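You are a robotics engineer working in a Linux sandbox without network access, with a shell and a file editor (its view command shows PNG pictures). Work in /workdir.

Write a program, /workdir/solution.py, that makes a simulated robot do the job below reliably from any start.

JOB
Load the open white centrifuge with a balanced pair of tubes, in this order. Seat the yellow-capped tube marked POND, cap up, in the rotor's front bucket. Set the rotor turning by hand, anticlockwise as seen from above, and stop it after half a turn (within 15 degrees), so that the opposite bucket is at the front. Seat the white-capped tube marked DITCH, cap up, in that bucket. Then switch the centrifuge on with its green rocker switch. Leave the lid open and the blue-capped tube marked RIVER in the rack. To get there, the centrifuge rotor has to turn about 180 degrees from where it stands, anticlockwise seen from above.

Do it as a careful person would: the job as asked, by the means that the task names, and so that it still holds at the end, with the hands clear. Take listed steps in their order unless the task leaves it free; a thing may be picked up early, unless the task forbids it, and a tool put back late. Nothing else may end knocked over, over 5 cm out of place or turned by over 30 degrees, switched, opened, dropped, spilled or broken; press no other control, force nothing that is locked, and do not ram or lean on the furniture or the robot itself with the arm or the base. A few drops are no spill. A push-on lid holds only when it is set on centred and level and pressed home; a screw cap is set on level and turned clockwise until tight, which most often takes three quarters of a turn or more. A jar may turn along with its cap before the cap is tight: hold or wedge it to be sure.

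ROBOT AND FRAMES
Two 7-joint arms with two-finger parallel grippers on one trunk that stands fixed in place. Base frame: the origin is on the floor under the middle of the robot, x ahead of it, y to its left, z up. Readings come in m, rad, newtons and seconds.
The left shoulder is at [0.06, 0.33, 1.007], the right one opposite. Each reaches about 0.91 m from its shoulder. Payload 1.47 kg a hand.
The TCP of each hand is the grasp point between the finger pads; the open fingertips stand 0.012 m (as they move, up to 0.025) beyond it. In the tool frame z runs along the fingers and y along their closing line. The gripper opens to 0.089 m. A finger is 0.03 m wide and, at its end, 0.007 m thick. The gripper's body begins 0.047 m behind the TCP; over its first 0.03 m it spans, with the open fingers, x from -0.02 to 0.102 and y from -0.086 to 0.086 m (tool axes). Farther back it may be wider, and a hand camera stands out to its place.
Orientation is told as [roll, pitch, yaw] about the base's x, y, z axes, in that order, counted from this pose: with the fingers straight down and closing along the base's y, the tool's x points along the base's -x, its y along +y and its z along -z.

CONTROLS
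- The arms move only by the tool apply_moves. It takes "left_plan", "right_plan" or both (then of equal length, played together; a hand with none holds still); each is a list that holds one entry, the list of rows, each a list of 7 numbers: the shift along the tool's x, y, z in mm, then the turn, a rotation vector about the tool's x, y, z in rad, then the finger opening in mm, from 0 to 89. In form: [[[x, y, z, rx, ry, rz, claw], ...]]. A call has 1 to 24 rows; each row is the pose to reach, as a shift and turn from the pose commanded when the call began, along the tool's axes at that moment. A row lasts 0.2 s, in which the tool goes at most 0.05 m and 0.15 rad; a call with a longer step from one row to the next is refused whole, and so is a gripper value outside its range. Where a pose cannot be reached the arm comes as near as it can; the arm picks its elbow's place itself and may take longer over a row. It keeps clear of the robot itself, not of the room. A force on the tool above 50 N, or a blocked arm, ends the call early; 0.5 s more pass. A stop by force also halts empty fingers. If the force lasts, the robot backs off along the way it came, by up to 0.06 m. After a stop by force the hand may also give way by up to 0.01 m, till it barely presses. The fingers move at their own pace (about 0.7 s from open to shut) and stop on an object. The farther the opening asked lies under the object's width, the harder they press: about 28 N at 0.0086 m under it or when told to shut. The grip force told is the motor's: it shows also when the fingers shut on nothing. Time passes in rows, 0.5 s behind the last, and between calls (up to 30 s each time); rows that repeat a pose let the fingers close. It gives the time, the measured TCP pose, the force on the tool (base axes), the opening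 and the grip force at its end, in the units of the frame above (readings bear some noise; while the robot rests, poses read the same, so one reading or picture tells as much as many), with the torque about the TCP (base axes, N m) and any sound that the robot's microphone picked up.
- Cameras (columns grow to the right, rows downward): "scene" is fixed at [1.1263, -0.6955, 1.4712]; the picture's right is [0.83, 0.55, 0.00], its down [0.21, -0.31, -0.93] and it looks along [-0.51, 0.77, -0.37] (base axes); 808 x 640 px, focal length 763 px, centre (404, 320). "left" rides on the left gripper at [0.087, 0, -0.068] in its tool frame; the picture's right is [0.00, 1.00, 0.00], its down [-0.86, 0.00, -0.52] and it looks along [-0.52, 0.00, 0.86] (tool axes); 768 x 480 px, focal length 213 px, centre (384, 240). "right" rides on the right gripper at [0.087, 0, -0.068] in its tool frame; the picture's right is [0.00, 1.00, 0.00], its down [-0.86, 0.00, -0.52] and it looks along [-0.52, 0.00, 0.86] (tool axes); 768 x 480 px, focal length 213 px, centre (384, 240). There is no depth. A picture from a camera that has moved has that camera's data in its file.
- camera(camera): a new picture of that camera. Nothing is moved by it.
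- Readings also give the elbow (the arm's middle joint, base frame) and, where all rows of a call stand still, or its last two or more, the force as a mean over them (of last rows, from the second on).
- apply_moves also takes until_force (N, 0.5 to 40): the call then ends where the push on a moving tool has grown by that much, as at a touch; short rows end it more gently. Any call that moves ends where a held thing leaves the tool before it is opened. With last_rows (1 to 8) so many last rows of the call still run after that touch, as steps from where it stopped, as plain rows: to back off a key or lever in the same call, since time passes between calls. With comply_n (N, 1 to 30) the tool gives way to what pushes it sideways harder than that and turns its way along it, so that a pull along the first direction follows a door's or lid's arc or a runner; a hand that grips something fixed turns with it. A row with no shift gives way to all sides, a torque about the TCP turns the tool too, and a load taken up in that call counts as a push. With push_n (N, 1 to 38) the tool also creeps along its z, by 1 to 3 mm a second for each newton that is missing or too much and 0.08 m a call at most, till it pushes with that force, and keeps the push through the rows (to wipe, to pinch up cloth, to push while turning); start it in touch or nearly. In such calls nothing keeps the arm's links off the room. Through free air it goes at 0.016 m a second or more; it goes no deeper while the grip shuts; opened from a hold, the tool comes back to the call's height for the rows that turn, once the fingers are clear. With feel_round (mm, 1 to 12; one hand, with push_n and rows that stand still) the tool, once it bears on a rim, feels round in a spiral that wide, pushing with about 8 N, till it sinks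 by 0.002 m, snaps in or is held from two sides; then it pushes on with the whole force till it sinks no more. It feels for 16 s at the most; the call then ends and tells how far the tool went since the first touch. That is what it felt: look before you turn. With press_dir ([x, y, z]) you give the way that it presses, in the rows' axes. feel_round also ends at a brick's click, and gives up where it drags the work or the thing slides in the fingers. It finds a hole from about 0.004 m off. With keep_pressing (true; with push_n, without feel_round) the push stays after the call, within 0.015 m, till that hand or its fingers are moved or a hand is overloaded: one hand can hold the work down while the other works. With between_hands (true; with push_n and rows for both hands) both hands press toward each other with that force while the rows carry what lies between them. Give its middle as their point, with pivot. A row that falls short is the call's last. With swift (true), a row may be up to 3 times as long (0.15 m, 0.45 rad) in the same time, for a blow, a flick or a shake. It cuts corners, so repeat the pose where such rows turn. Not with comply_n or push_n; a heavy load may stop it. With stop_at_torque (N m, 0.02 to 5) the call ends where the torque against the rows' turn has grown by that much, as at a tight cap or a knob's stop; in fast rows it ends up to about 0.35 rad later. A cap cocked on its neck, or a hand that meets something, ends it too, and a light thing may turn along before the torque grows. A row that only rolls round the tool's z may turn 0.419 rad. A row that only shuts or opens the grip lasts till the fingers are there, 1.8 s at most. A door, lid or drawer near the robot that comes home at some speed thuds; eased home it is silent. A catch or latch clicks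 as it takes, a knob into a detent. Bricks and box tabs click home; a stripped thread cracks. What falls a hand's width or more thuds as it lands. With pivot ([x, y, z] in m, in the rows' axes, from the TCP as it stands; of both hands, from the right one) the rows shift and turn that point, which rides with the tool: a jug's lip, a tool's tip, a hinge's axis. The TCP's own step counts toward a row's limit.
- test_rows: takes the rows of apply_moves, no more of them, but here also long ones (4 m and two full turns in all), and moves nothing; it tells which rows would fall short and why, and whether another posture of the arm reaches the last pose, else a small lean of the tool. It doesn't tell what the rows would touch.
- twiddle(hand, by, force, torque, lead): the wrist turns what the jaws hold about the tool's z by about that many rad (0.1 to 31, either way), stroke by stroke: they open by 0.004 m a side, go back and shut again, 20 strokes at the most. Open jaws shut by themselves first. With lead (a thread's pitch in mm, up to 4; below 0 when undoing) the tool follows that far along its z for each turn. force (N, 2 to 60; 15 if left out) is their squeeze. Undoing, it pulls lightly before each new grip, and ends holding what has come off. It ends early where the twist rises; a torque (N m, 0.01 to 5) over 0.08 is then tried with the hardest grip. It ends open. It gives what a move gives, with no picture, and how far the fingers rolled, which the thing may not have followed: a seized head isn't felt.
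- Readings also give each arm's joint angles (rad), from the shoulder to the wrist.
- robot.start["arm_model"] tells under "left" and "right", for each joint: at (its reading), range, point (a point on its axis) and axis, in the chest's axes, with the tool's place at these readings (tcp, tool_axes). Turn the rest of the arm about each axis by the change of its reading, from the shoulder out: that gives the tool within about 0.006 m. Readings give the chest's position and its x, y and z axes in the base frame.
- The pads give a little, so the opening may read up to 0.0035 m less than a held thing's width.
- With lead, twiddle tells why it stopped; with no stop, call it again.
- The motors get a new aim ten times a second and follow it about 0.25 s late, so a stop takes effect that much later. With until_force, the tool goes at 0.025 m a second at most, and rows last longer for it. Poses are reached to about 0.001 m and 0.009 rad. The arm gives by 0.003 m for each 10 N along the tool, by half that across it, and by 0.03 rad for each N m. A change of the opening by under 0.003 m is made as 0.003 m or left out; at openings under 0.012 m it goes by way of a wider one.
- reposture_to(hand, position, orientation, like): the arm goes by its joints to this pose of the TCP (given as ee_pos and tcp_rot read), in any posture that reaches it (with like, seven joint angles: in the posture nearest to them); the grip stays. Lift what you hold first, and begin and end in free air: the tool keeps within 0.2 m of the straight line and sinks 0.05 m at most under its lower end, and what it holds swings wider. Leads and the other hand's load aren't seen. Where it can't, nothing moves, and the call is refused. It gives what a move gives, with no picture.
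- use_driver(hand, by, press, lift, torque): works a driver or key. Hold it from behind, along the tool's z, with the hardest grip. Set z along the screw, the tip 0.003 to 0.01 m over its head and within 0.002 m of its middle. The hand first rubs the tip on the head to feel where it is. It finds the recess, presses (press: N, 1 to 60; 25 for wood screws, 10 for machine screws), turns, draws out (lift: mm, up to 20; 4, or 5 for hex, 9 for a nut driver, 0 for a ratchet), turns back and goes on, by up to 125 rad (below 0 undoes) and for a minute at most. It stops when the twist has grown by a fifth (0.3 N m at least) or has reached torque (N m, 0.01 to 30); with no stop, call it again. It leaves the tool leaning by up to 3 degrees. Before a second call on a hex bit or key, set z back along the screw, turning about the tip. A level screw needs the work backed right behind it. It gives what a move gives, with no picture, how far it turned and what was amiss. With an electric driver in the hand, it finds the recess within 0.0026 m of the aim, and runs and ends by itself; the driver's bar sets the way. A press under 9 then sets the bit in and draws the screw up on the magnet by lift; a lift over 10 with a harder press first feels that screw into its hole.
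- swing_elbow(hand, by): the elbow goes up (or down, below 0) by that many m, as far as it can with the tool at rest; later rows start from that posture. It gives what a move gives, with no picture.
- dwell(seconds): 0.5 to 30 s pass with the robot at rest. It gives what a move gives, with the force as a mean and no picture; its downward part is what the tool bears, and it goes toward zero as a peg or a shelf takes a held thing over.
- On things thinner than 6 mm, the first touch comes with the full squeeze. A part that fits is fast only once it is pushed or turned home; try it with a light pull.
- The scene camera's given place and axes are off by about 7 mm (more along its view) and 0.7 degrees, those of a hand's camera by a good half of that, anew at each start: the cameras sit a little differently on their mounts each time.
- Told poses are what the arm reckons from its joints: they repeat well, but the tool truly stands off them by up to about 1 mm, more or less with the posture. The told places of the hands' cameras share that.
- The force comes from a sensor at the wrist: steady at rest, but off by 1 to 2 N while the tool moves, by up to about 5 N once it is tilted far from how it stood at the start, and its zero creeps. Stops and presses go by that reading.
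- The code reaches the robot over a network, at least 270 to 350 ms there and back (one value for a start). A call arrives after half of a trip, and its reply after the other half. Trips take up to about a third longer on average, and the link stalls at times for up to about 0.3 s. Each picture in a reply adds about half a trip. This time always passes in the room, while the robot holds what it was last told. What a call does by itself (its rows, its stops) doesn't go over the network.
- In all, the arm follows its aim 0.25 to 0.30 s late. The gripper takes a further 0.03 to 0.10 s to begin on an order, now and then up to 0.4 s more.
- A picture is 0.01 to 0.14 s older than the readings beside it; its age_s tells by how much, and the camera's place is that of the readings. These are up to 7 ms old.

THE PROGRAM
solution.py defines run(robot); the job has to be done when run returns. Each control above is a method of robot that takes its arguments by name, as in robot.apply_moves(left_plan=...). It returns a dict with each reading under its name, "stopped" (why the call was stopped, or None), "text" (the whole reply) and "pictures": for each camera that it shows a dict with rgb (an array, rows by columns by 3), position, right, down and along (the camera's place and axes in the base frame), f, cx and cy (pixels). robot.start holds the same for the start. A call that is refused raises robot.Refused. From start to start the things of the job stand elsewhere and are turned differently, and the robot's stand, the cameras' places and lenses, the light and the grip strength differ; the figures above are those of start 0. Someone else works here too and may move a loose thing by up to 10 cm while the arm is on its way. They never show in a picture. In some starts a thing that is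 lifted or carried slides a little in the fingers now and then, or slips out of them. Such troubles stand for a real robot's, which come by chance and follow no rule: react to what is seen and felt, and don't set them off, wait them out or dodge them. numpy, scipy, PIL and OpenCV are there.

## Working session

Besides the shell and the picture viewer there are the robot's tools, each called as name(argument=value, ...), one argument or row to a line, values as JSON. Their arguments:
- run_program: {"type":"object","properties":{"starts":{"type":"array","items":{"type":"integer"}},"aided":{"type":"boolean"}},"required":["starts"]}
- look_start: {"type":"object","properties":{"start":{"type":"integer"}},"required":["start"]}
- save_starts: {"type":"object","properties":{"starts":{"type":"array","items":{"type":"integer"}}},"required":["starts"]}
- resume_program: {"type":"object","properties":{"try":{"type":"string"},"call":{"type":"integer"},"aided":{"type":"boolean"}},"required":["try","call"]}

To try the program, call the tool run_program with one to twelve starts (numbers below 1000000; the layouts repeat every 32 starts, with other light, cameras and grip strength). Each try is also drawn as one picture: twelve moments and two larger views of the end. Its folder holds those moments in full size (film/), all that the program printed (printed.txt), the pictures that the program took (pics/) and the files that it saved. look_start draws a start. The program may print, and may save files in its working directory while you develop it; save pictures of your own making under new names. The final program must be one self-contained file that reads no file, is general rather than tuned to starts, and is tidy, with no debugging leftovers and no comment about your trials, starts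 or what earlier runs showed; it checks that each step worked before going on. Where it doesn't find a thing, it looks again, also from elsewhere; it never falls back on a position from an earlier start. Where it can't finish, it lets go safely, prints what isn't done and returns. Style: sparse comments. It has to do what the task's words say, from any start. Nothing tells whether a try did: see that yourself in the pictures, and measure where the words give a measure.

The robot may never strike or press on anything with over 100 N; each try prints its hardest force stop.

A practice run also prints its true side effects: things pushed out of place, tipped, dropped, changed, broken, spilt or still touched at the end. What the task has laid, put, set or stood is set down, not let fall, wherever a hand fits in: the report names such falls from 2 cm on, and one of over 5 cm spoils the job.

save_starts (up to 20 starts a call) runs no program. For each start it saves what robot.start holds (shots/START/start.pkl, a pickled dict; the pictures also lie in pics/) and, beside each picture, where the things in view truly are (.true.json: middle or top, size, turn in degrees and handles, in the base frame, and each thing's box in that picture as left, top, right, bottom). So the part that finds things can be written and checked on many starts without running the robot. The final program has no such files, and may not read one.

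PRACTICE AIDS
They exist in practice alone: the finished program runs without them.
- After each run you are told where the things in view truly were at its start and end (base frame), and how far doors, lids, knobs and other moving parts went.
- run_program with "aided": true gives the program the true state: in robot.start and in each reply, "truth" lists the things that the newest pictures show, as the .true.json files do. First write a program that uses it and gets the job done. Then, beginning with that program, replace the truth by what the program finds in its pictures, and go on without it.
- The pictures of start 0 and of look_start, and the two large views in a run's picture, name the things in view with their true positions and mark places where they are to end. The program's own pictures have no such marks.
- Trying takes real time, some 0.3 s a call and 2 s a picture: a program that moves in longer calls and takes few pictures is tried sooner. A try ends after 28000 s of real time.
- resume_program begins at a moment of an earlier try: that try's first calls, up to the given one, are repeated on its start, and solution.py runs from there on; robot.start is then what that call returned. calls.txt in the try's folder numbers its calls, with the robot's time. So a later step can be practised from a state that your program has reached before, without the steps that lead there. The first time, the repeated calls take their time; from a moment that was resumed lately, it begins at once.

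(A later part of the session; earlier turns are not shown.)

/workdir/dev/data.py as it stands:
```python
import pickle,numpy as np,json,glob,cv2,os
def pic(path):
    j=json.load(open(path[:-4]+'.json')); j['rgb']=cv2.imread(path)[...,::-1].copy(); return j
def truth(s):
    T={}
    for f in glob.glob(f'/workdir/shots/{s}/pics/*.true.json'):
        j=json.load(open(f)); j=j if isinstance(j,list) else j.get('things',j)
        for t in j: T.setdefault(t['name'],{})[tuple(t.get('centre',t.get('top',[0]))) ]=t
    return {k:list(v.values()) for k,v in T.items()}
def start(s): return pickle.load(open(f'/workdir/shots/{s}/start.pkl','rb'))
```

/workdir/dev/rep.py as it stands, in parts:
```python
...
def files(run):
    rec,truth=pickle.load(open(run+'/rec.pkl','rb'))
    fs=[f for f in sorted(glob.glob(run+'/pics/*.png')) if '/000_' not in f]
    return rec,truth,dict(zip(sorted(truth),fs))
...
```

```bash
cd /workdir/dev && cat src/d_hand.py
```

```text
class Rig:
    """The robot and its latest readings."""

    def __init__(self, robot):
        self.robot, self.reply = robot, robot.start

    def call(self, control, **arguments):
        self.reply = getattr(self.robot, control)(**arguments)
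        return self.reply

    def together(self, poses):
        """Move several hands at once, each straight to its pose."""
        count = min(24, max(len(hand.path([pose], 0.04)) for hand, pose in poses.items()))
        self.call("apply_moves", **{hand.name + "_plan": [hand.rows(hand.path([pose], 0.04, count)[:count])]
                                    for hand, pose in poses.items()})


class Hand:
    """One arm with its gripper and camera. A pose is (place of the TCP, tool axes)."""

    def __init__(self, rig, name):
        self.rig, self.name = rig, name
        start = rig.robot.start
        model = start["arm_model"][name]
        self.shoulder = start["chest position"] + np.array(model["point"][0]) @ np.array(start["chest axes"])
        self.side = np.sign(self.shoulder[1])
        self.roll_sense = np.sign(np.dot(model["axis"][-1], model["tool_axes"][2]))
        self.home = (self.shoulder + [0.27, -0.04 * self.side, 0.29], tool_axes(0.0, 50 * DEG))
        self.opening = 89
        self.tube = None  # top and foot of a held tube, in tool axes
        self.error, self.open_pictures = None, []
        self.view_of(start["pictures"][name])

    @property
    def place(self):
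        return np.array(self.rig.reply[self.name + "_ee_pos"])

    @property
    def axes(self):
        turn = Rotation.from_euler("xyz", self.rig.reply[self.name + "_tcp_rot"])
        return turn.as_matrix() @ np.diag([-1.0, 1.0, -1.0])

    @property
    def width(self):
        return self.rig.reply[self.name + "_grip_width"]

    def view_of(self, picture):
        if self.width > 0.088 and (len(self.open_pictures) < 4 or self.error is None):
            self.open_pictures.append(picture)
            error = mount_error(self.open_pictures, self.width)
            self.error = self.error if error is None else error
        return View(picture, np.zeros(6) if self.error is None else self.error)

    def look(self):
        return self.view_of(self.rig.robot.camera(camera=self.name)["pictures"][self.name])

    def stretch(self, pose):
        """About how far the wrist is from the shoulder in this pose."""
        place, axes = pose
        return np.linalg.norm(place - 0.247 * axes[:, 2] - 0.076 * axes[:, 0] - self.shoulder)

    def within_reach(self, pose):
        """The pose, drawn toward the shoulder as far as the arm needs."""
        place, axes = pose
        inward = -level(bearing(place - self.shoulder))
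        for _ in range(30):
            if self.stretch((place, axes)) > REACH:
                place = place + 0.005 * inward
        return place, axes

    def path(self, poses, step, least=1):
        place, axes, path = self.place, self.axes, []
        for goal, goal_axes in poses:
            turn = Rotation.from_matrix(axes.T @ goal_axes).as_rotvec()
            count = max(least, int(max(np.linalg.norm(goal - place) / step, np.linalg.norm(turn) / 0.12)) + 1)
            path += [(place + (goal - place) * k / count, axes @ turned(turn * k / count)) for k in range(1, count + 1)]
            place, axes = goal, goal_axes
        return path

    def rows(self, poses):
        place, axes = self.place, self.axes
        return [[*(1000 * (p - place) @ axes), *Rotation.from_matrix(axes.T @ a).as_rotvec(), self.opening]
                for p, a in poses]

    def play(self, rows, **options):
        """Run rows; tells whether they ran to their end."""
        reply = self.rig.call("apply_moves", **{self.name + "_plan": [rows]}, **options)
        if self.tube is not None and (self.width < 0.012 or "left the tool" in str(reply["stopped"])):
            self.tube = None
            raise Dropped
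        return not reply["stopped"]

    def miss(self, pose):
        turn = Rotation.from_matrix(self.axes.T @ pose[1]).magnitude()
        return np.linalg.norm(self.place - pose[0]) + 0.1 * turn

    def feel(self, pose, force):
        """Go slowly to a pose; tells whether something was touched on the way."""
        return not self.play(self.rows(self.path([pose], 0.008)[:24]), until_force=force)

    def move(self, *poses, opening=None, step=0.04, exact=False):
        """Go through free air along the poses."""
        self.opening = self.opening if opening is None else opening
        poses = list(poses)
        for _ in range(4):
            count = max([n for n in range(1, len(poses) + 1) if len(self.path(poses[:n], step)) <= 24], default=1)
            path = self.path(poses[:count], step)
            if not self.play(self.rows(path[:24])):
                raise Unfinished(f"the {self.name} arm was stopped: {self.rig.reply['stopped']}")
            if len(path) <= 24:
                if count == len(poses):
                    break
                del poses[:count]
        if self.miss(poses[-1]) > (0.0015 if exact else 0.008):
            self.play(self.rows(self.path(poses[-1:], 0.02)[:24]))
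        if self.miss(poses[-1]) > (0.006 if exact else 0.03):
            raise Unfinished(f"the {self.name} hand cannot reach {np.round(poses[-1][0], 2)}")

    def shift(self, offset, **options):
        self.move((self.place + offset, self.axes), **options)

    def grip(self, opening):
        self.opening = opening
        if opening > 0:
            self.tube = None
        self.play([[0, 0, 0, 0, 0, 0, opening]] * 2)

    def roll_rows(self):
        """Rows that roll the hanging hand till its camera is on the far side."""
        joint = self.rig.reply[self.name + "_joint angles"][-1]
        turns = bearing(self.axes[:, 0]) + np.array([-2, 0, 2]) * np.pi
        turn = min(turns[np.abs(turns) < 4.5], key=lambda a: abs(joint + self.roll_sense * a))
        return [[0, 0, 0, 0, 0, turn * k / 11, self.opening] for k in range(1, 12)]

    def hold(self, top, foot):
        self.tube = (np.array([top, foot]) - self.place) @ self.axes

    def held(self):
        return self.place + self.tube @ self.axes.T

    def upright(self, heading):
        """Tool axes toward heading in which the held tube hangs plumb."""
        top, foot = self.held()
        axes = turned(np.cross(unit(top - foot), UP)) @ self.axes
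        heading_now = bearing(np.cross(UP, axes[:, 1]))
        axes = turned((heading - heading_now) * UP) @ axes
        too_flat = np.arccos(-axes[2, 2]) - 71 * DEG
        return axes @ turned([0, -max(too_flat, 0), 0])

    def with_foot_at(self, point, axes):
        return point - axes @ self.tube[1], axes
```

```bash
cd /workdir/dev && cat src/e_job.py
```

```text
def grasp_pose(top, axes, depth):
    """The pose that has a standing tube between the pads, depth under its top."""
    return top - depth * UP - GRASP_POINT * axes[:, 2], axes


class Job:
    def __init__(self, robot):
        self.rig = Rig(robot)
        self.hands = [Hand(self.rig, name) for name in HANDS]
        self.views = []
        self.case = self.rack = self.main = None
        self.front = self.first_front = 0.0

    @property
    def bench(self):
        return self.case.origin[2]

    def mouth(self):
        return self.case.to_base(bucket_places(self.front)[0])

    def rise(self, hand, **options):
        if hand.place[2] < self.bench + TRAVEL_HEIGHT - 0.01:
            hand.move(hand.within_reach(([*hand.place[:2], self.bench + TRAVEL_HEIGHT], hand.axes)), **options)

    def use(self, hand):
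        """Get the other hand out of this one's way."""
        for other in self.hands:
            if other is not hand and other.miss(other.home) > 0.03:
                self.rise(other)
                other.move(other.home, opening=89)
        return hand

    def search(self, finder, what):
        """The best find in the views at hand, or else in new ones from round about."""
        views, self.views = self.views, []
        for heading, tilt in ((0, 50), (45, 50), (-35, 50), (0, 25), (75, 35), (None, None)):
            found = max(map(finder, views), key=lambda f: f[0], default=(0, None))[1]
            if found is not None or heading is None:
                break
            for hand in self.hands:
                if self.case is not None:
                    self.rise(hand)
                hand.move((hand.home[0], tool_axes(hand.side * heading * DEG, tilt * DEG)), opening=89)
            views = [hand.look() for hand in self.hands]
        if found is None:
            raise Unfinished(f"{what} was not found")
        self.views = views
        return found

    def look_at(self, hands, target, facing):
        """A view of target from above, by the first of the hands that gets there with ease."""
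        choices = []
        for hand, tilt in itertools.product(hands, np.array([55, 40, 20]) * DEG):
            heading = facing + np.clip(wrap(bearing(target - hand.shoulder) - facing), -30 * DEG, 30 * DEG)
            axes = tool_axes(heading, tilt)
            sight = axes @ MOUNT_AXES @ [0, 0.08, 1]
            camera = target + sight * (self.bench + TRAVEL_HEIGHT + (axes @ MOUNT)[2] - target[2]) / sight[2]
            pose = (camera - axes @ MOUNT, axes)
            choices.append((max(abs(hand.stretch(pose) - 0.47), 0.15), len(choices), hand, pose))
        hand, pose = min(choices)[2:]
        self.rise(self.use(hand))
        hand.move(hand.within_reach(pose), opening=89)
        return hand.look()

    def look_in(self, slack=0.004):
        """Look into the centrifuge and update the angle of its foremost bucket."""
        hand = self.use(self.main)
        self.rise(hand)
        for x, y, z in ((-0.135, 0, 0), (-0.16, 0.02, 0.03), (-0.18, -0.03, 0.07)):
            hand.move((self.case.to_base([x, y, TRAVEL_HEIGHT + z + slack]), tool_axes(self.case.heading, 50 * DEG)),
                      opening=89)
            view = hand.look()
            found = find_rotor(view, self.case, slack)
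            if found is not None:
                self.case, self.front = found[0] if slack > 0.01 else self.case, found[1]
                return view
        raise Unfinished("the rotor's buckets were not found")

    def bucket_of(self, view, colour):
        """The angle of the bucket in which this tube is seated, or None."""
        for quarter, mouth in enumerate(bucket_places(self.front)):
            top = self.case.to_base(mouth + (BUCKET_FLOOR + TUBE_LENGTH - BUCKET_TOP) * UP)
            filled = view.at("light", self.case.to_base(mouth)[None])[0] > -2.0 or quarter == 0
            if filled and find_cap(view, colour, top, 0.01, free=0.001) is not None:
                return self.front + quarter * np.pi / 2
        return None

    def prepare(self):
        """Turn the cameras up, find centrifuge and rack, and measure the rotor."""
        pictures = self.rig.robot.start["pictures"]
        self.rig.call("apply_moves", **{hand.name + "_plan": [hand.roll_rows()] for hand in self.hands})
        self.rig.together({hand: hand.home for hand in self.hands})
        self.views = [hand.look() for hand in self.hands]
        self.views += [View(pictures[hand.name], hand.error) for hand in self.hands if hand.error is not None]
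        self.case = self.search(find_case, "the centrifuge")
        self.main = min(self.hands, key=lambda hand: np.linalg.norm(self.mouth() - hand.shoulder))
        self.look_in(slack=0.024)
        self.first_front = self.front
        self.rack = self.search(lambda view: find_rack(view, self.bench), "the rack")

    def tubes_in_rack(self):
        """A fresh look at the rack, which may have been moved."""
        hands = sorted(self.hands, key=lambda hand: hand is not self.main)
        for _ in range(3):
            middle = self.rack.to_base([0, 0, RACK_TOP])
            view = self.look_at(hands, middle, self.across_rack(hands[0]))
            rack = find_rack(view, self.bench)[1]
            if rack is None:
                self.views = []
                rack = self.search(lambda view: find_rack(view, self.bench), "the rack")
            elif np.linalg.norm(rack.origin - self.rack.origin) < 0.03:
                self.rack = rack
                return find_tubes(view, rack)
            self.rack = rack
        raise Unfinished("the rack was not seen clearly")

    def across_rack(self, hand):
        away = bearing(self.rack.origin - hand.shoulder)
        return away + wrap(self.rack.heading + np.pi / 2 - away, np.pi)

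    def clear_of_case(self, pose):
        """Whether hand and wrist keep off the centrifuge."""
        place, axes = pose
        points = self.case.to_local(place - np.linspace(0.03, 0.3, 10)[:, None] * axes[:, 2])
        outside = np.maximum(np.abs(points[:, :2] - [-0.03, 0]) - [CASE_HALF + 0.03, CASE_HALF], 0)
        return np.all((np.linalg.norm(outside, axis=1) > 0.085) | (points[:, 2] > RIM_TOP + 0.08))

    def bucket_heading(self, hand):
        turn = wrap(bearing(self.mouth() - hand.shoulder) - self.case.heading)
        return self.case.heading + np.clip(turn, -25 * DEG, 25 * DEG)

    def plan_grasp(self, top, others):
        """Which hand takes the tube from the rack, with what axes, and whether it hands it over."""
        plans = []
        for hand, tilt, handover in itertools.product(self.hands, (FLAT, STEEP), (False, True)):
            if handover and (hand is self.main or tilt == STEEP):
                continue
            at_bucket = [hand.stretch(grasp_pose(self.mouth() + z * UP, tool_axes(self.bucket_heading(hand), tilt), 0.01))
                         for z in (0.05, 0.14)]
            for swing in np.arange(-45, 46, 5) * DEG:
                pose = grasp_pose(top, tool_axes(self.across_rack(hand) + swing, tilt), 0.05 if handover else 0.01)
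                beside = np.abs((np.reshape(others, (-1, 3)) - top) @ pose[1][:, 1])
                stretches = [hand.stretch(pose), hand.stretch((pose[0] + 0.075 * UP, pose[1]))]
                stretches += [] if handover else at_bucket
                if max(stretches) > REACH or min(stretches) < 0.2 or not self.clear_of_case(pose):
                    continue
                if tilt == FLAT and np.any(beside < 0.038):
                    continue
                cost = (10 * handover + (hand is not self.main) + (tilt == STEEP) + 2 * abs(swing)
                        + 40 * max(max(stretches) - 0.6, 0) + 30 * max(0.32 - min(stretches), 0))
                plans.append((cost, len(plans), hand, pose[1], handover))
        if not plans:
            raise Unfinished("the tube cannot be reached")
        return min(plans)[2:]

    def take(self, hand, colour, top, axes, depth, standoff):
        """Close in on a standing tube, watching its cap, and grip it; tells whether that worked."""
        hand.move((grasp_pose(top, axes, depth)[0] + standoff, axes), opening=34)
        top = find_cap(hand.look(), colour, top, 0.014)
        if top is None:
            return False
        pose = grasp_pose(top, axes, depth)
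        hand.move((pose[0] + standoff, axes), exact=True)
        seen = None if hand.feel(pose, 4) else find_cap(hand.look(), colour, top, 0.008)
        if seen is not None:
            pose = grasp_pose(seen, axes, depth)
            if np.linalg.norm(hand.place - pose[0]) > 0.0012:
                hand.feel(pose, 4)
            hand.grip(0)
            if abs(hand.width - 2 * (CAP_RADIUS if depth < 0.02 else TUBE_RADIUS)) < 0.0022:
                seen = seen - axes[:, 1] * ((seen - hand.place) @ axes[:, 1])
                hand.hold(seen, seen - TUBE_LENGTH * UP)
                return True
            hand.grip(34)
        hand.shift(standoff, step=0.01)
        return False

    def hand_over(self, giver, colour):
        """The main hand takes the upright tube by its cap from the hand that holds it low."""
        taker = self.main
        between = (giver.shoulder + taker.shoulder) / 2
        forward = bearing(giver.place - between)
        spot = between + min(0.56, np.linalg.norm((giver.place - between)[:2])) * level(forward)
        spot[2] = self.bench + TRAVEL_HEIGHT + 0.02 - TUBE_LENGTH
        giver.move(giver.within_reach(giver.with_foot_at(np.r_[giver.held()[1, :2], spot[2]], giver.axes)),
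                   giver.with_foot_at(spot, giver.upright(forward - giver.side * 72 * DEG)), step=0.03)
        axes = tool_axes(forward - taker.side * 72 * DEG, FLAT)
        back = -level(forward - taker.side * 72 * DEG)
        self.rise(taker)
        taker.move((grasp_pose(giver.held()[0], axes, 0.004)[0] + 0.1 * back, axes), opening=34)
        for _ in range(3):
            if self.take(taker, colour, giver.held()[0], axes, 0.004, 0.035 * back):
                giver.grip(40)
                giver.shift(-0.09 * level(bearing(giver.axes[:, 2])), step=0.02)
                return
            giver.grip(0)
        raise Unfinished("the handover failed")

    def fetch(self, colour):
        """Take a tube from the rack; returns the hand that then has it by the cap, or None."""
        for _ in range(4):
            tubes = self.tubes_in_rack()
            if colour not in tubes:
                continue
            top = tubes.pop(colour)
            hand, axes, handover = self.plan_grasp(top, list(tubes.values()))
            depth = 0.047 if handover else 0.010
            self.rise(self.use(hand))
            above = grasp_pose(top, axes, depth)[0]
            hand.move(hand.within_reach(([*above[:2], self.bench + TRAVEL_HEIGHT], axes)), opening=34)
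            if self.take(hand, colour, top, axes, depth, (depth + 0.035) * UP):
                hand.shift(0.07 * UP, step=0.015)
                if not handover:
                    return hand
                self.hand_over(hand, colour)
                return self.main
        return None

    def aim(self, hand, colour):
        """Measure how the held tube hangs; tells whether cap and foot were both seen."""
        view = hand.look()
        top, foot = hand.held()
        top = find_cap(view, colour, top, 0.012, unit(top - foot))
        foot = None if top is None else find_foot(view, top)
        if foot is not None:
            hand.hold(top, foot)
        rotor = find_rotor(view, self.case, 0.004)
        if rotor is not None and abs(rotor[1] - self.front) > 1 * DEG:
            self.front = rotor[1]
        return foot is not None

    def lower_in(self, hand, colour):
        """Carry the held tube over the front bucket and set it down in it."""
        heading, over_rim = self.bucket_heading(hand), self.bench + RIM_TOP + 0.025
        axes = hand.upright(heading)
        hand.move(hand.within_reach(hand.with_foot_at(np.r_[hand.held()[1, :2], over_rim], hand.axes)),
                  hand.within_reach(hand.with_foot_at(np.r_[self.mouth()[:2], over_rim], axes)),
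                  hand.with_foot_at(self.mouth() + 0.014 * UP, axes), step=0.03)
        for attempt in range(8):
            if not self.aim(hand, colour):
                aside = 0.007 * level(attempt * 2.4)
                hand.move(hand.with_foot_at(self.mouth() + 0.014 * UP + aside, axes))
                continue
            off = np.linalg.norm((hand.held()[1] - self.mouth())[:2])
            axes = hand.upright(heading)
            hand.move(hand.with_foot_at(self.mouth() + 0.010 * UP, axes), exact=True)
            if off > 0.005:
                continue
            floor = self.mouth() - (BUCKET_TOP - BUCKET_FLOOR) * UP
            touched = hand.feel(hand.with_foot_at(floor - 0.012 * UP, axes), 4)
            if abs(hand.held()[1, 2] - floor[2]) < 0.014 and (touched or attempt > 0):
                hand.grip(44)
                return
            hand.move(hand.with_foot_at(self.mouth() + 0.014 * UP, axes), step=0.012)
        raise Unfinished(f"the {colour} tube did not go into the bucket")

    def seat(self, colour):
        for _ in range(3):
            try:
                hand = self.fetch(colour)
                if hand is None:
                    raise Unfinished(f"the {colour} tube was not found")
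                self.lower_in(hand, colour)
                self.rise(hand, step=0.02)
            except Dropped:
                raise Unfinished(f"the {colour} tube slipped out")
            angle = self.bucket_of(self.look_in(), colour)
            if angle is not None and abs(angle) < 45 * DEG:
                return
        raise Unfinished(f"the {colour} tube is not in the front bucket")

    def stroke(self, start, end):
        """Lead a bucket from one angle to another between the open fingers, and stop it there."""
        hand = self.main
        turn = wrap(bearing(self.case.origin - hand.shoulder) - self.case.heading)
        heading = self.case.heading + np.clip(turn, -8 * DEG, 8 * DEG)
        axes = tool_axes(heading, 38 * DEG)
        angles = np.linspace(start, end, int(abs(end - start) / (5 * DEG)) + 2)
        poses = [(self.case.to_base(bucket_places(a)[0]) + 0.007 * UP - 0.006 * level(heading), axes) for a in angles]
        clear = 0.075 * UP - 0.035 * level(heading)
        hand.move(hand.within_reach((poses[0][0] + clear + 0.025 * UP, axes)),
                  (poses[0][0] + 0.4 * clear, axes), opening=62)
        if not hand.feel(poses[0], 6):
            hand.grip(48)
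            hand.play(hand.rows(poses[1:] + poses[-1:] * 2), until_force=25)
            hand.grip(66)
        hand.move(hand.within_reach((hand.place + clear, axes)), step=0.02)

    def half_turn(self):
        """Turn the rotor stroke by stroke till the yellow tube is at the back."""
        for _ in range(8):
            angle = self.bucket_of(self.look_in(), "yellow")
            if angle is None:
                raise Unfinished("the yellow tube is not seen in the rotor")
            left = self.first_front + np.pi - angle
            if abs(left) < 5 * DEG:
                return
            start = self.front - np.pi / 2 if left > 0 and self.front > 36 * DEG else self.front
            self.stroke(start, np.clip(start + left, -45 * DEG, 45 * DEG))
        raise Unfinished("the rotor does not turn as it should")

    def switch_on(self):
        hand = self.use(self.main)
        axes, inward = tool_axes(self.case.heading, 55 * DEG), self.case.axes @ PANEL_INWARD
        lookout = self.case.to_base(ROCKER + [-0.07, 0, 0.11])
        self.rise(hand)
        hand.move(([*lookout[:2], hand.place[2]], axes), (lookout, axes), opening=0)
        for force in (14, 24, 34, 40, None):
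            view = hand.look()
            if display_lit(view, self.case):
                return
            spot = find_rocker(view, self.case)
            if spot is None:
                lookout = lookout + self.case.axes @ [-0.015, 0.01, 0.01]
            elif force is not None:
                touch = spot + 0.015 * axes[:, 0] - 0.025 * axes[:, 2]  # the fingertips' lower edge presses
                hand.move((touch - 0.05 * inward, axes), (touch - 0.015 * inward, axes), step=0.025, exact=True)
                hand.feel((touch + (0.008 + 0.0004 * force) * inward, axes), force)
                hand.shift(-0.04 * inward, step=0.02)
            hand.move((lookout, axes))
        raise Unfinished("the centrifuge did not come on")

    def check(self):
        view = self.look_in()
        for colour, wanted in (("yellow", np.pi), ("white", 0.0)):
            angle = self.bucket_of(view, colour)
            if angle is None or abs(wrap(angle - self.first_front - wanted)) > 12 * DEG:
                raise Unfinished(f"the {colour} tube is not where it belongs")

    def withdraw(self):
        if self.case is not None:
            self.use(None)


def run(robot):
    job = Job(robot)
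    steps = [("find centrifuge and rack", job.prepare),
             ("seat the yellow tube", lambda: job.seat("yellow")),
             ("turn the rotor by half a turn", job.half_turn),
             ("seat the white tube", lambda: job.seat("white")),
             ("check the load", job.check),
             ("switch the centrifuge on", job.switch_on)]
    try:
        while steps:
            steps[0][1]()
            del steps[0]
        print("Done.")
    except (Unfinished, robot.Refused) as reason:
        print(f"Stopped: {reason}. Not done: {'; '.join(name for name, _ in steps)}.")
    job.withdraw()
```

```bash
cd /workdir/dev && ls ../runs | tail -30 && cat rep.py lg.sh t_acc.py && ./lg.sh 012_start5 1 200 170 | tail -50
```

```text
002_start1
004_start0
005_start0
006_start0
007_start1
007_start2
007_start3
007_start4
007_start6
007_start8
008_start10
008_start11
008_start12
008_start13
008_start14
008_start15
008_start16
008_start2
008_start34
008_start9
009_start0
010_start0
011_start0
012_start15
012_start5
012_start7
012_start8
"""offline replay of the recorded find_* calls"""
import glob,pickle,json,numpy as np,sol
from data import pic
from sol import *
def files(run):
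    rec,truth=pickle.load(open(run+'/rec.pkl','rb'))
    fs=[f for f in sorted(glob.glob(run+'/pics/*.png')) if '/000_' not in f]
    return rec,truth,dict(zip(sorted(truth),fs))
def calls(run,names=None):
    rec,truth,F=files(run); cache={}
    cands=[(0,run+'/pics/000_left.png'),(0,run+'/pics/000_right.png')]+list(F.items())
    J={f:json.load(open(f[:-4]+'.json')) for _,f in cands}
    for name,n,place,axes,args,kw in rec:
        if names and name not in names: continue
        m,f=max((c for c in cands if c[0]<=n and np.linalg.norm(np.array(J[c[1]]['position'])-place)<.02 and axes[:,2]@J[c[1]]['along']>.99),key=lambda c:c[0])
        if f not in cache:
            v=View(pic(f)); v.n=m; v.file=f; cache={f:v}
        v=cache[f]; v.place,v.axes=place,axes
        args=[Frame(*a) if isinstance(a,tuple) and len(a)==2 else a for a in args]
        yield name,v,args,kw,truth.get(v.n,[])
def T(truth,name): return [t for t in truth if t['name']==name]
if __name__=='__main__':
    import sys,mont
    run=glob.glob('/workdir/runs/'+sys.argv[1])[0]; F=files(run)[2]
    mont.mont([F[int(n)] for n in sys.argv[2:]],'/tmp/m1.png',2,1.0 if len(sys.argv)<5 else .8)
#!/bin/bash
# lg.sh run from to : compact log between call numbers
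awk -v a=$2 -v b=$3 '{ if ($1 ~ /^[0-9]+$/) n=$1; if (n>=a && n<=b) print }' /workdir/runs/$1/log.txt | sed -e "s/('rotor'[^)]*), *//; s/' tube', //g; s/, /,/g; s/ app / /; s/stopped in row/row/; s/the force on the tool changed by.*/until/; s/  */ /g; s/ 0\.[0-9]*s$//" | cut -c1-${4:-170}
from rep import *
import sys
np.set_printoptions(precision=1,suppress=True,linewidth=170)
for run in sorted(glob.glob('../runs/'+sys.argv[1])):
    o=[]
    for name,v,a,k,t in calls(run,sys.argv[2].split(',')):
        r=getattr(sol,name)(v,*a,**k)
        if name=='find_rotor' and T(t,'centrifuge rotor'):
            R=T(t,'centrifuge rotor')[0]
            o.append('%d:'%v.n+('None' if r is None else '%s %.1f'%(1000*(r[0].origin-[*R['centre'][:2],.91]),wrap(r[1]+r[0].heading-R['now']*DEG,np.pi/4)/DEG)))
        if name in('find_cap','find_foot') and r is not None and T(t,'centrifuge tube'):
            d=min((r-x['centre']-(.059 if name=='find_cap' else -.059)*UP for x in T(t,'centrifuge tube')),key=np.linalg.norm)
            o.append('%d%s:%s'%(v.n,a[0][0] if name=='find_cap' else 'F',1000*d))
        if name=='find_foot' and r is None: o.append('%dF:None'%v.n)
    print(run[8:],*o)
< plan_grasp (right,R(h-80 t30),False)
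 9 t18.3 r [0.3217,-0.4028,1.2015] R(h-80 t30) F [0.2,0.4,0.1] w 0.034 q [-1.1,-1.0,0.6,2.1,0.1,1.6,0.7] 
> take (right,yellow,[0.3225,-0.4069,1.033],R(h-80 t30),0.0100,[0.0,0.0,0.045])
 10 t20.0 r [0.3217,-0.4013,1.0762] R(h-80 t30) F [0.2,0.1,-0.1] w 0.034 q [-1.0,-1.2,0.7,2.5,0.3,1.4,0.8] 
 11 pic right [([0.323,-0.406,0.973],0),([0.264,-0.466,0.973],0),([0.353,-0.377,0.973],0)]
 find_cap (yellow) -> [0.3227,-0.4075,1.0329]
 12 t21.6 r [0.322,-0.4021,1.0766] R(h-81 t30) F [0.1,0.0,0.0] w 0.034 q [-1.0,-1.2,0.7,2.5,0.3,1.4,0.8] 
 13 t24.3 r [0.322,-0.4026,1.032] R(h-80 t30) F [0.5,0.0,0.2] w 0.034 q [-1.0,-1.3,0.7,2.6,0.3,1.3,0.8] 
 14 pic right [([0.323,-0.406,0.973],0),([0.264,-0.466,0.973],0),([0.353,-0.377,0.973],0)]
 find_cap (yellow) -> [0.3224,-0.4071,1.0316]
 15 t26.0 r [0.3213,-0.4024,1.0307] R(h-80 t30) F [0.1,0.1,-0.2] w 0.034 q [-1.0,-1.3,0.7,2.6,0.3,1.3,0.8] 
 16 t27.7 r [0.3212,-0.4024,1.0307] R(h-80 t30) F [0.2,0.3,0.1] w 0.0199 q [-1.0,-1.3,0.7,2.6,0.3,1.3,0.8] 
< take True
 17 t29.6 r [0.3213,-0.4025,1.1006] R(h-80 t30) F [0.1,0.3,-0.5] w 0.0199 q [-1.0,-1.2,0.6,2.4,0.2,1.4,0.8] 
> lower_in (right,yellow)
 18 t34.7 r [0.7024,-0.3239,1.2175] R(h-20 t30) F [0.2,0.3,-0.2] w 0.0199 q [-2.3,-0.5,2.0,1.1,0.4,1.3,0.2] 
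 19 pic right [([0.707,-0.325,1.16],1),([0.264,-0.466,0.973],0),([0.353,-0.377,0.973],0)]
 find_cap (yellow) -> None
 find_rotor () -> (Frame([ 0.7852 -0.4031 0.9104] -44.7),-0.0039)
 20 t36.4 r [0.7097,-0.3238,1.2155] R(h-20 t30) F [-0.1,-0.2,-0.3] w 0.0199 q [-2.4,-0.5,2.0,1.1,0.4,1.3,0.2] 
 21 pic right [([0.714,-0.325,1.159],1),([0.264,-0.466,0.973],0),([0.353,-0.377,0.973],0)]
 find_cap (yellow) -> None
 find_rotor () -> (Frame([ 0.7853 -0.4031 0.9104] -44.7),-0.0033)
 22 t38.1 r [0.6976,-0.321,1.2174] R(h-20 t30) F [0.2,0.1,-0.6] w 0.0199 q [-2.3,-0.5,2.0,1.2,0.4,1.3,0.2] 
 23 pic right [([0.702,-0.322,1.16],1),([0.264,-0.466,0.973],0),([0.353,-0.377,0.973],0)]
 find_cap (yellow) -> None
 find_rotor () -> (Frame([ 0.785 -0.403 0.9107] -44.7),-0.0032)
 24 t39.9 r [0.7027,-0.3312,1.2174] R(h-20 t30) F [0.0,-0.1,0.0] w 0.0199 q [-2.3,-0.5,2.0,1.1,0.4,1.3,0.1] 
 25 pic right [([0.707,-0.332,1.16],1),([0.264,-0.466,0.973],0),([0.353,-0.377,0.973],0)]
 find_cap (yellow) -> None
 find_rotor () -> (Frame([ 0.7854 -0.4032 0.9105] -44.7),-0.0030)
 26 t41.8 r [0.7069,-0.3177,1.2169] R(h-20 t30) F [0.2,0.2,-0.3] w 0.0199 q [-2.3,-0.5,2.0,1.1,0.4,1.3,0.2] 
 27 pic right [([0.711,-0.319,1.16],1),([0.264,-0.466,0.973],0),([0.353,-0.377,0.973],0)]
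 find_cap (yellow) -> None
 find_rotor () -> (Frame([ 0.7852 -0.403 0.9107] -44.7),-0.0036)
 28 t43.6 r [0.6954,-0.3266,1.2176] R(h-20 t30) F [0.1,0.2,0.1] w 0.0199 q [-2.3,-0.4,2.0,1.2,0.3,1.2,0.2] 
 29 pic right [([0.7,-0.328,1.16],1),([0.264,-0.466,0.973],0),([0.353,-0.377,0.973],0)]
 find_cap (yellow) -> None
 find_rotor () -> (Frame([ 0.7851 -0.403 0.911 ] -44.7),-0.0025)
 30 t45.3 r [0.7089,-0.3283,1.2166] R(h-20 t30) F [0.0,-0.2,-0.1] w 0.0199 q [-2.4,-0.5,2.0,1.1,0.4,1.3,0.2] 
 31 pic right [([0.713,-0.329,1.16],1),([0.264,-0.466,0.973],0),([0.353,-0.377,0.973],0)]
 find_cap (yellow) -> None
 find_rotor () -> (Frame([ 0.7851 -0.4034 0.9105] -44.7),-0.0036)
 32 t47.0 r [0.7004,-0.318,1.2173] R(h-20 t30) F [0.4,0.2,-0.1] w 0.0199 q [-2.3,-0.5,2.0,1.1,0.3,1.3,0.2] 
 33 pic right [([0.705,-0.318,1.161],1),([0.264,-0.466,0.973],0),([0.353,-0.377,0.973],0)]
 find_cap (yellow) -> None
 find_rotor () -> (Frame([ 0.785 -0.4029 0.9108] -44.7),-0.0043)
 34 t48.8 r [0.6992,-0.3305,1.2169] R(h-20 t30) F [-0.1,0.0,0.4] w 0.0199 q [-2.3,-0.5,2.0,1.2,0.3,1.2,0.2] 
> withdraw ()
 35 t52.1 r [0.3295,-0.2896,1.2981] R(h0 t50) F [0.3,0.4,0.1] w 0.0888 q [-2.1,1.1,3.0,2.2,-0.8,1.5,0.8] 
```

```bash
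cd /workdir/dev && cat > crop.py <<'E'
"""crop.py RUN:n ... : zoomed, gamma-lifted crops round the grasp point"""
import sys,glob,cv2,numpy as np
from rep import files
ims=[]
for a in sys.argv[1:]:
    run,n=a.split(':'); F=files(glob.glob('/workdir/runs/'+run)[0])[2]
    im=cv2.imread(F[int(n)])[150:390,264:504]
    im=cv2.resize(im,None,fx=2,fy=2,interpolation=cv2.INTER_CUBIC)
    cv2.putText(im,a,(4,16),0,.5,(0,0,255),1); ims.append(im)
while len(ims)%3: ims.append(ims[0]*0)
cv2.imwrite('/tmp/m1.png',np.vstack([np.hstack(ims[i:i+3]) for i in range(0,len(ims),3)]))
E
grep -n "pic" ../runs/012_start7/log.txt | cut -c1-30 | tr '\n' ' '; python crop.py 012_start5:14 012_start5:19 012_start5:27 012_start7:14 012_start7:19 012_start7:23
```

```text
8:  3 pic left [(' tube', [0.4 10:  4 pic right [(' tube', [0 17:  6 pic left [(' tube', [0. 26:  8 pic left [(' tube', [0. 37:  11 pic left [(' tube', [0 41:  14 pic left [(' tube', [0 48:  18 pic left [(' tube', [0 52:  20 pic left [(' tube', [0 56:  22 pic left [(' tube', [0 60:  24 pic left [(' tube', [0 64:  26 pic left [(' tube', [0 68:  28 pic left [(' tube', [0 72:  30 pic left [(' tube', [0 76:  32 pic left [(' tube', [0 Traceback (most recent call last):
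  File "/workdir/dev/crop.py", line 7, in <module>
    im=cv2.imread(F[int(n)])[150:390,264:504]
                  ~^^^^^^^^
KeyError: 19
```

View /tmp/m1.png

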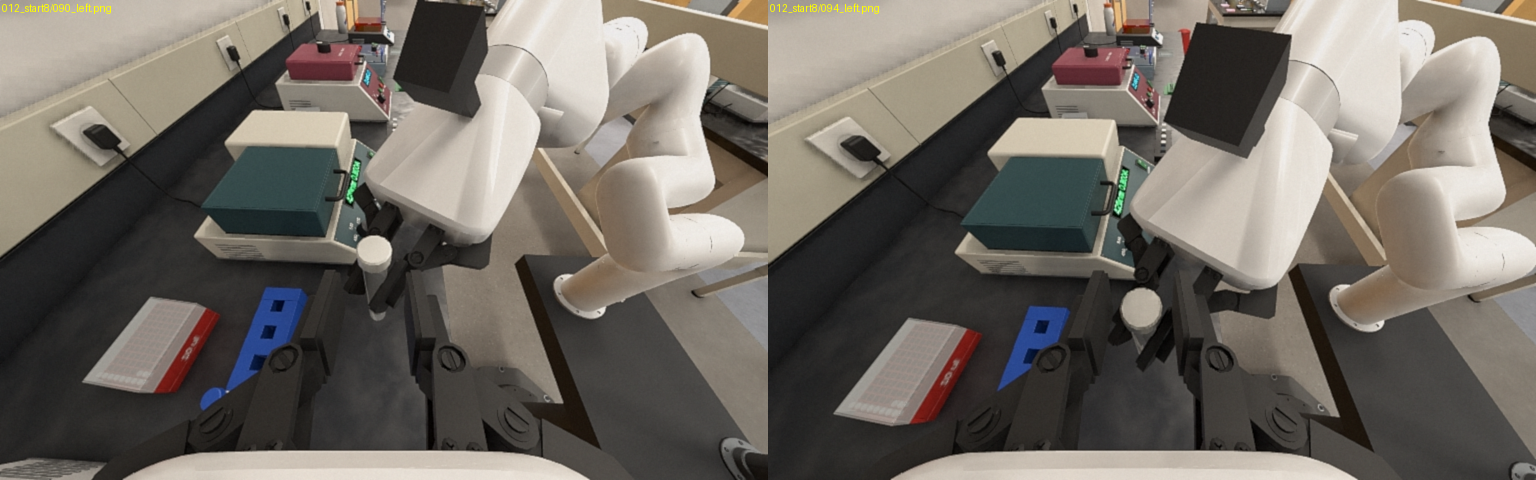

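```bash
cd /workdir/dev && python crop.py 012_start5:14 012_start5:19 012_start5:27 012_start7:14 012_start7:18 012_start7:24
```

```text
(no output)
```

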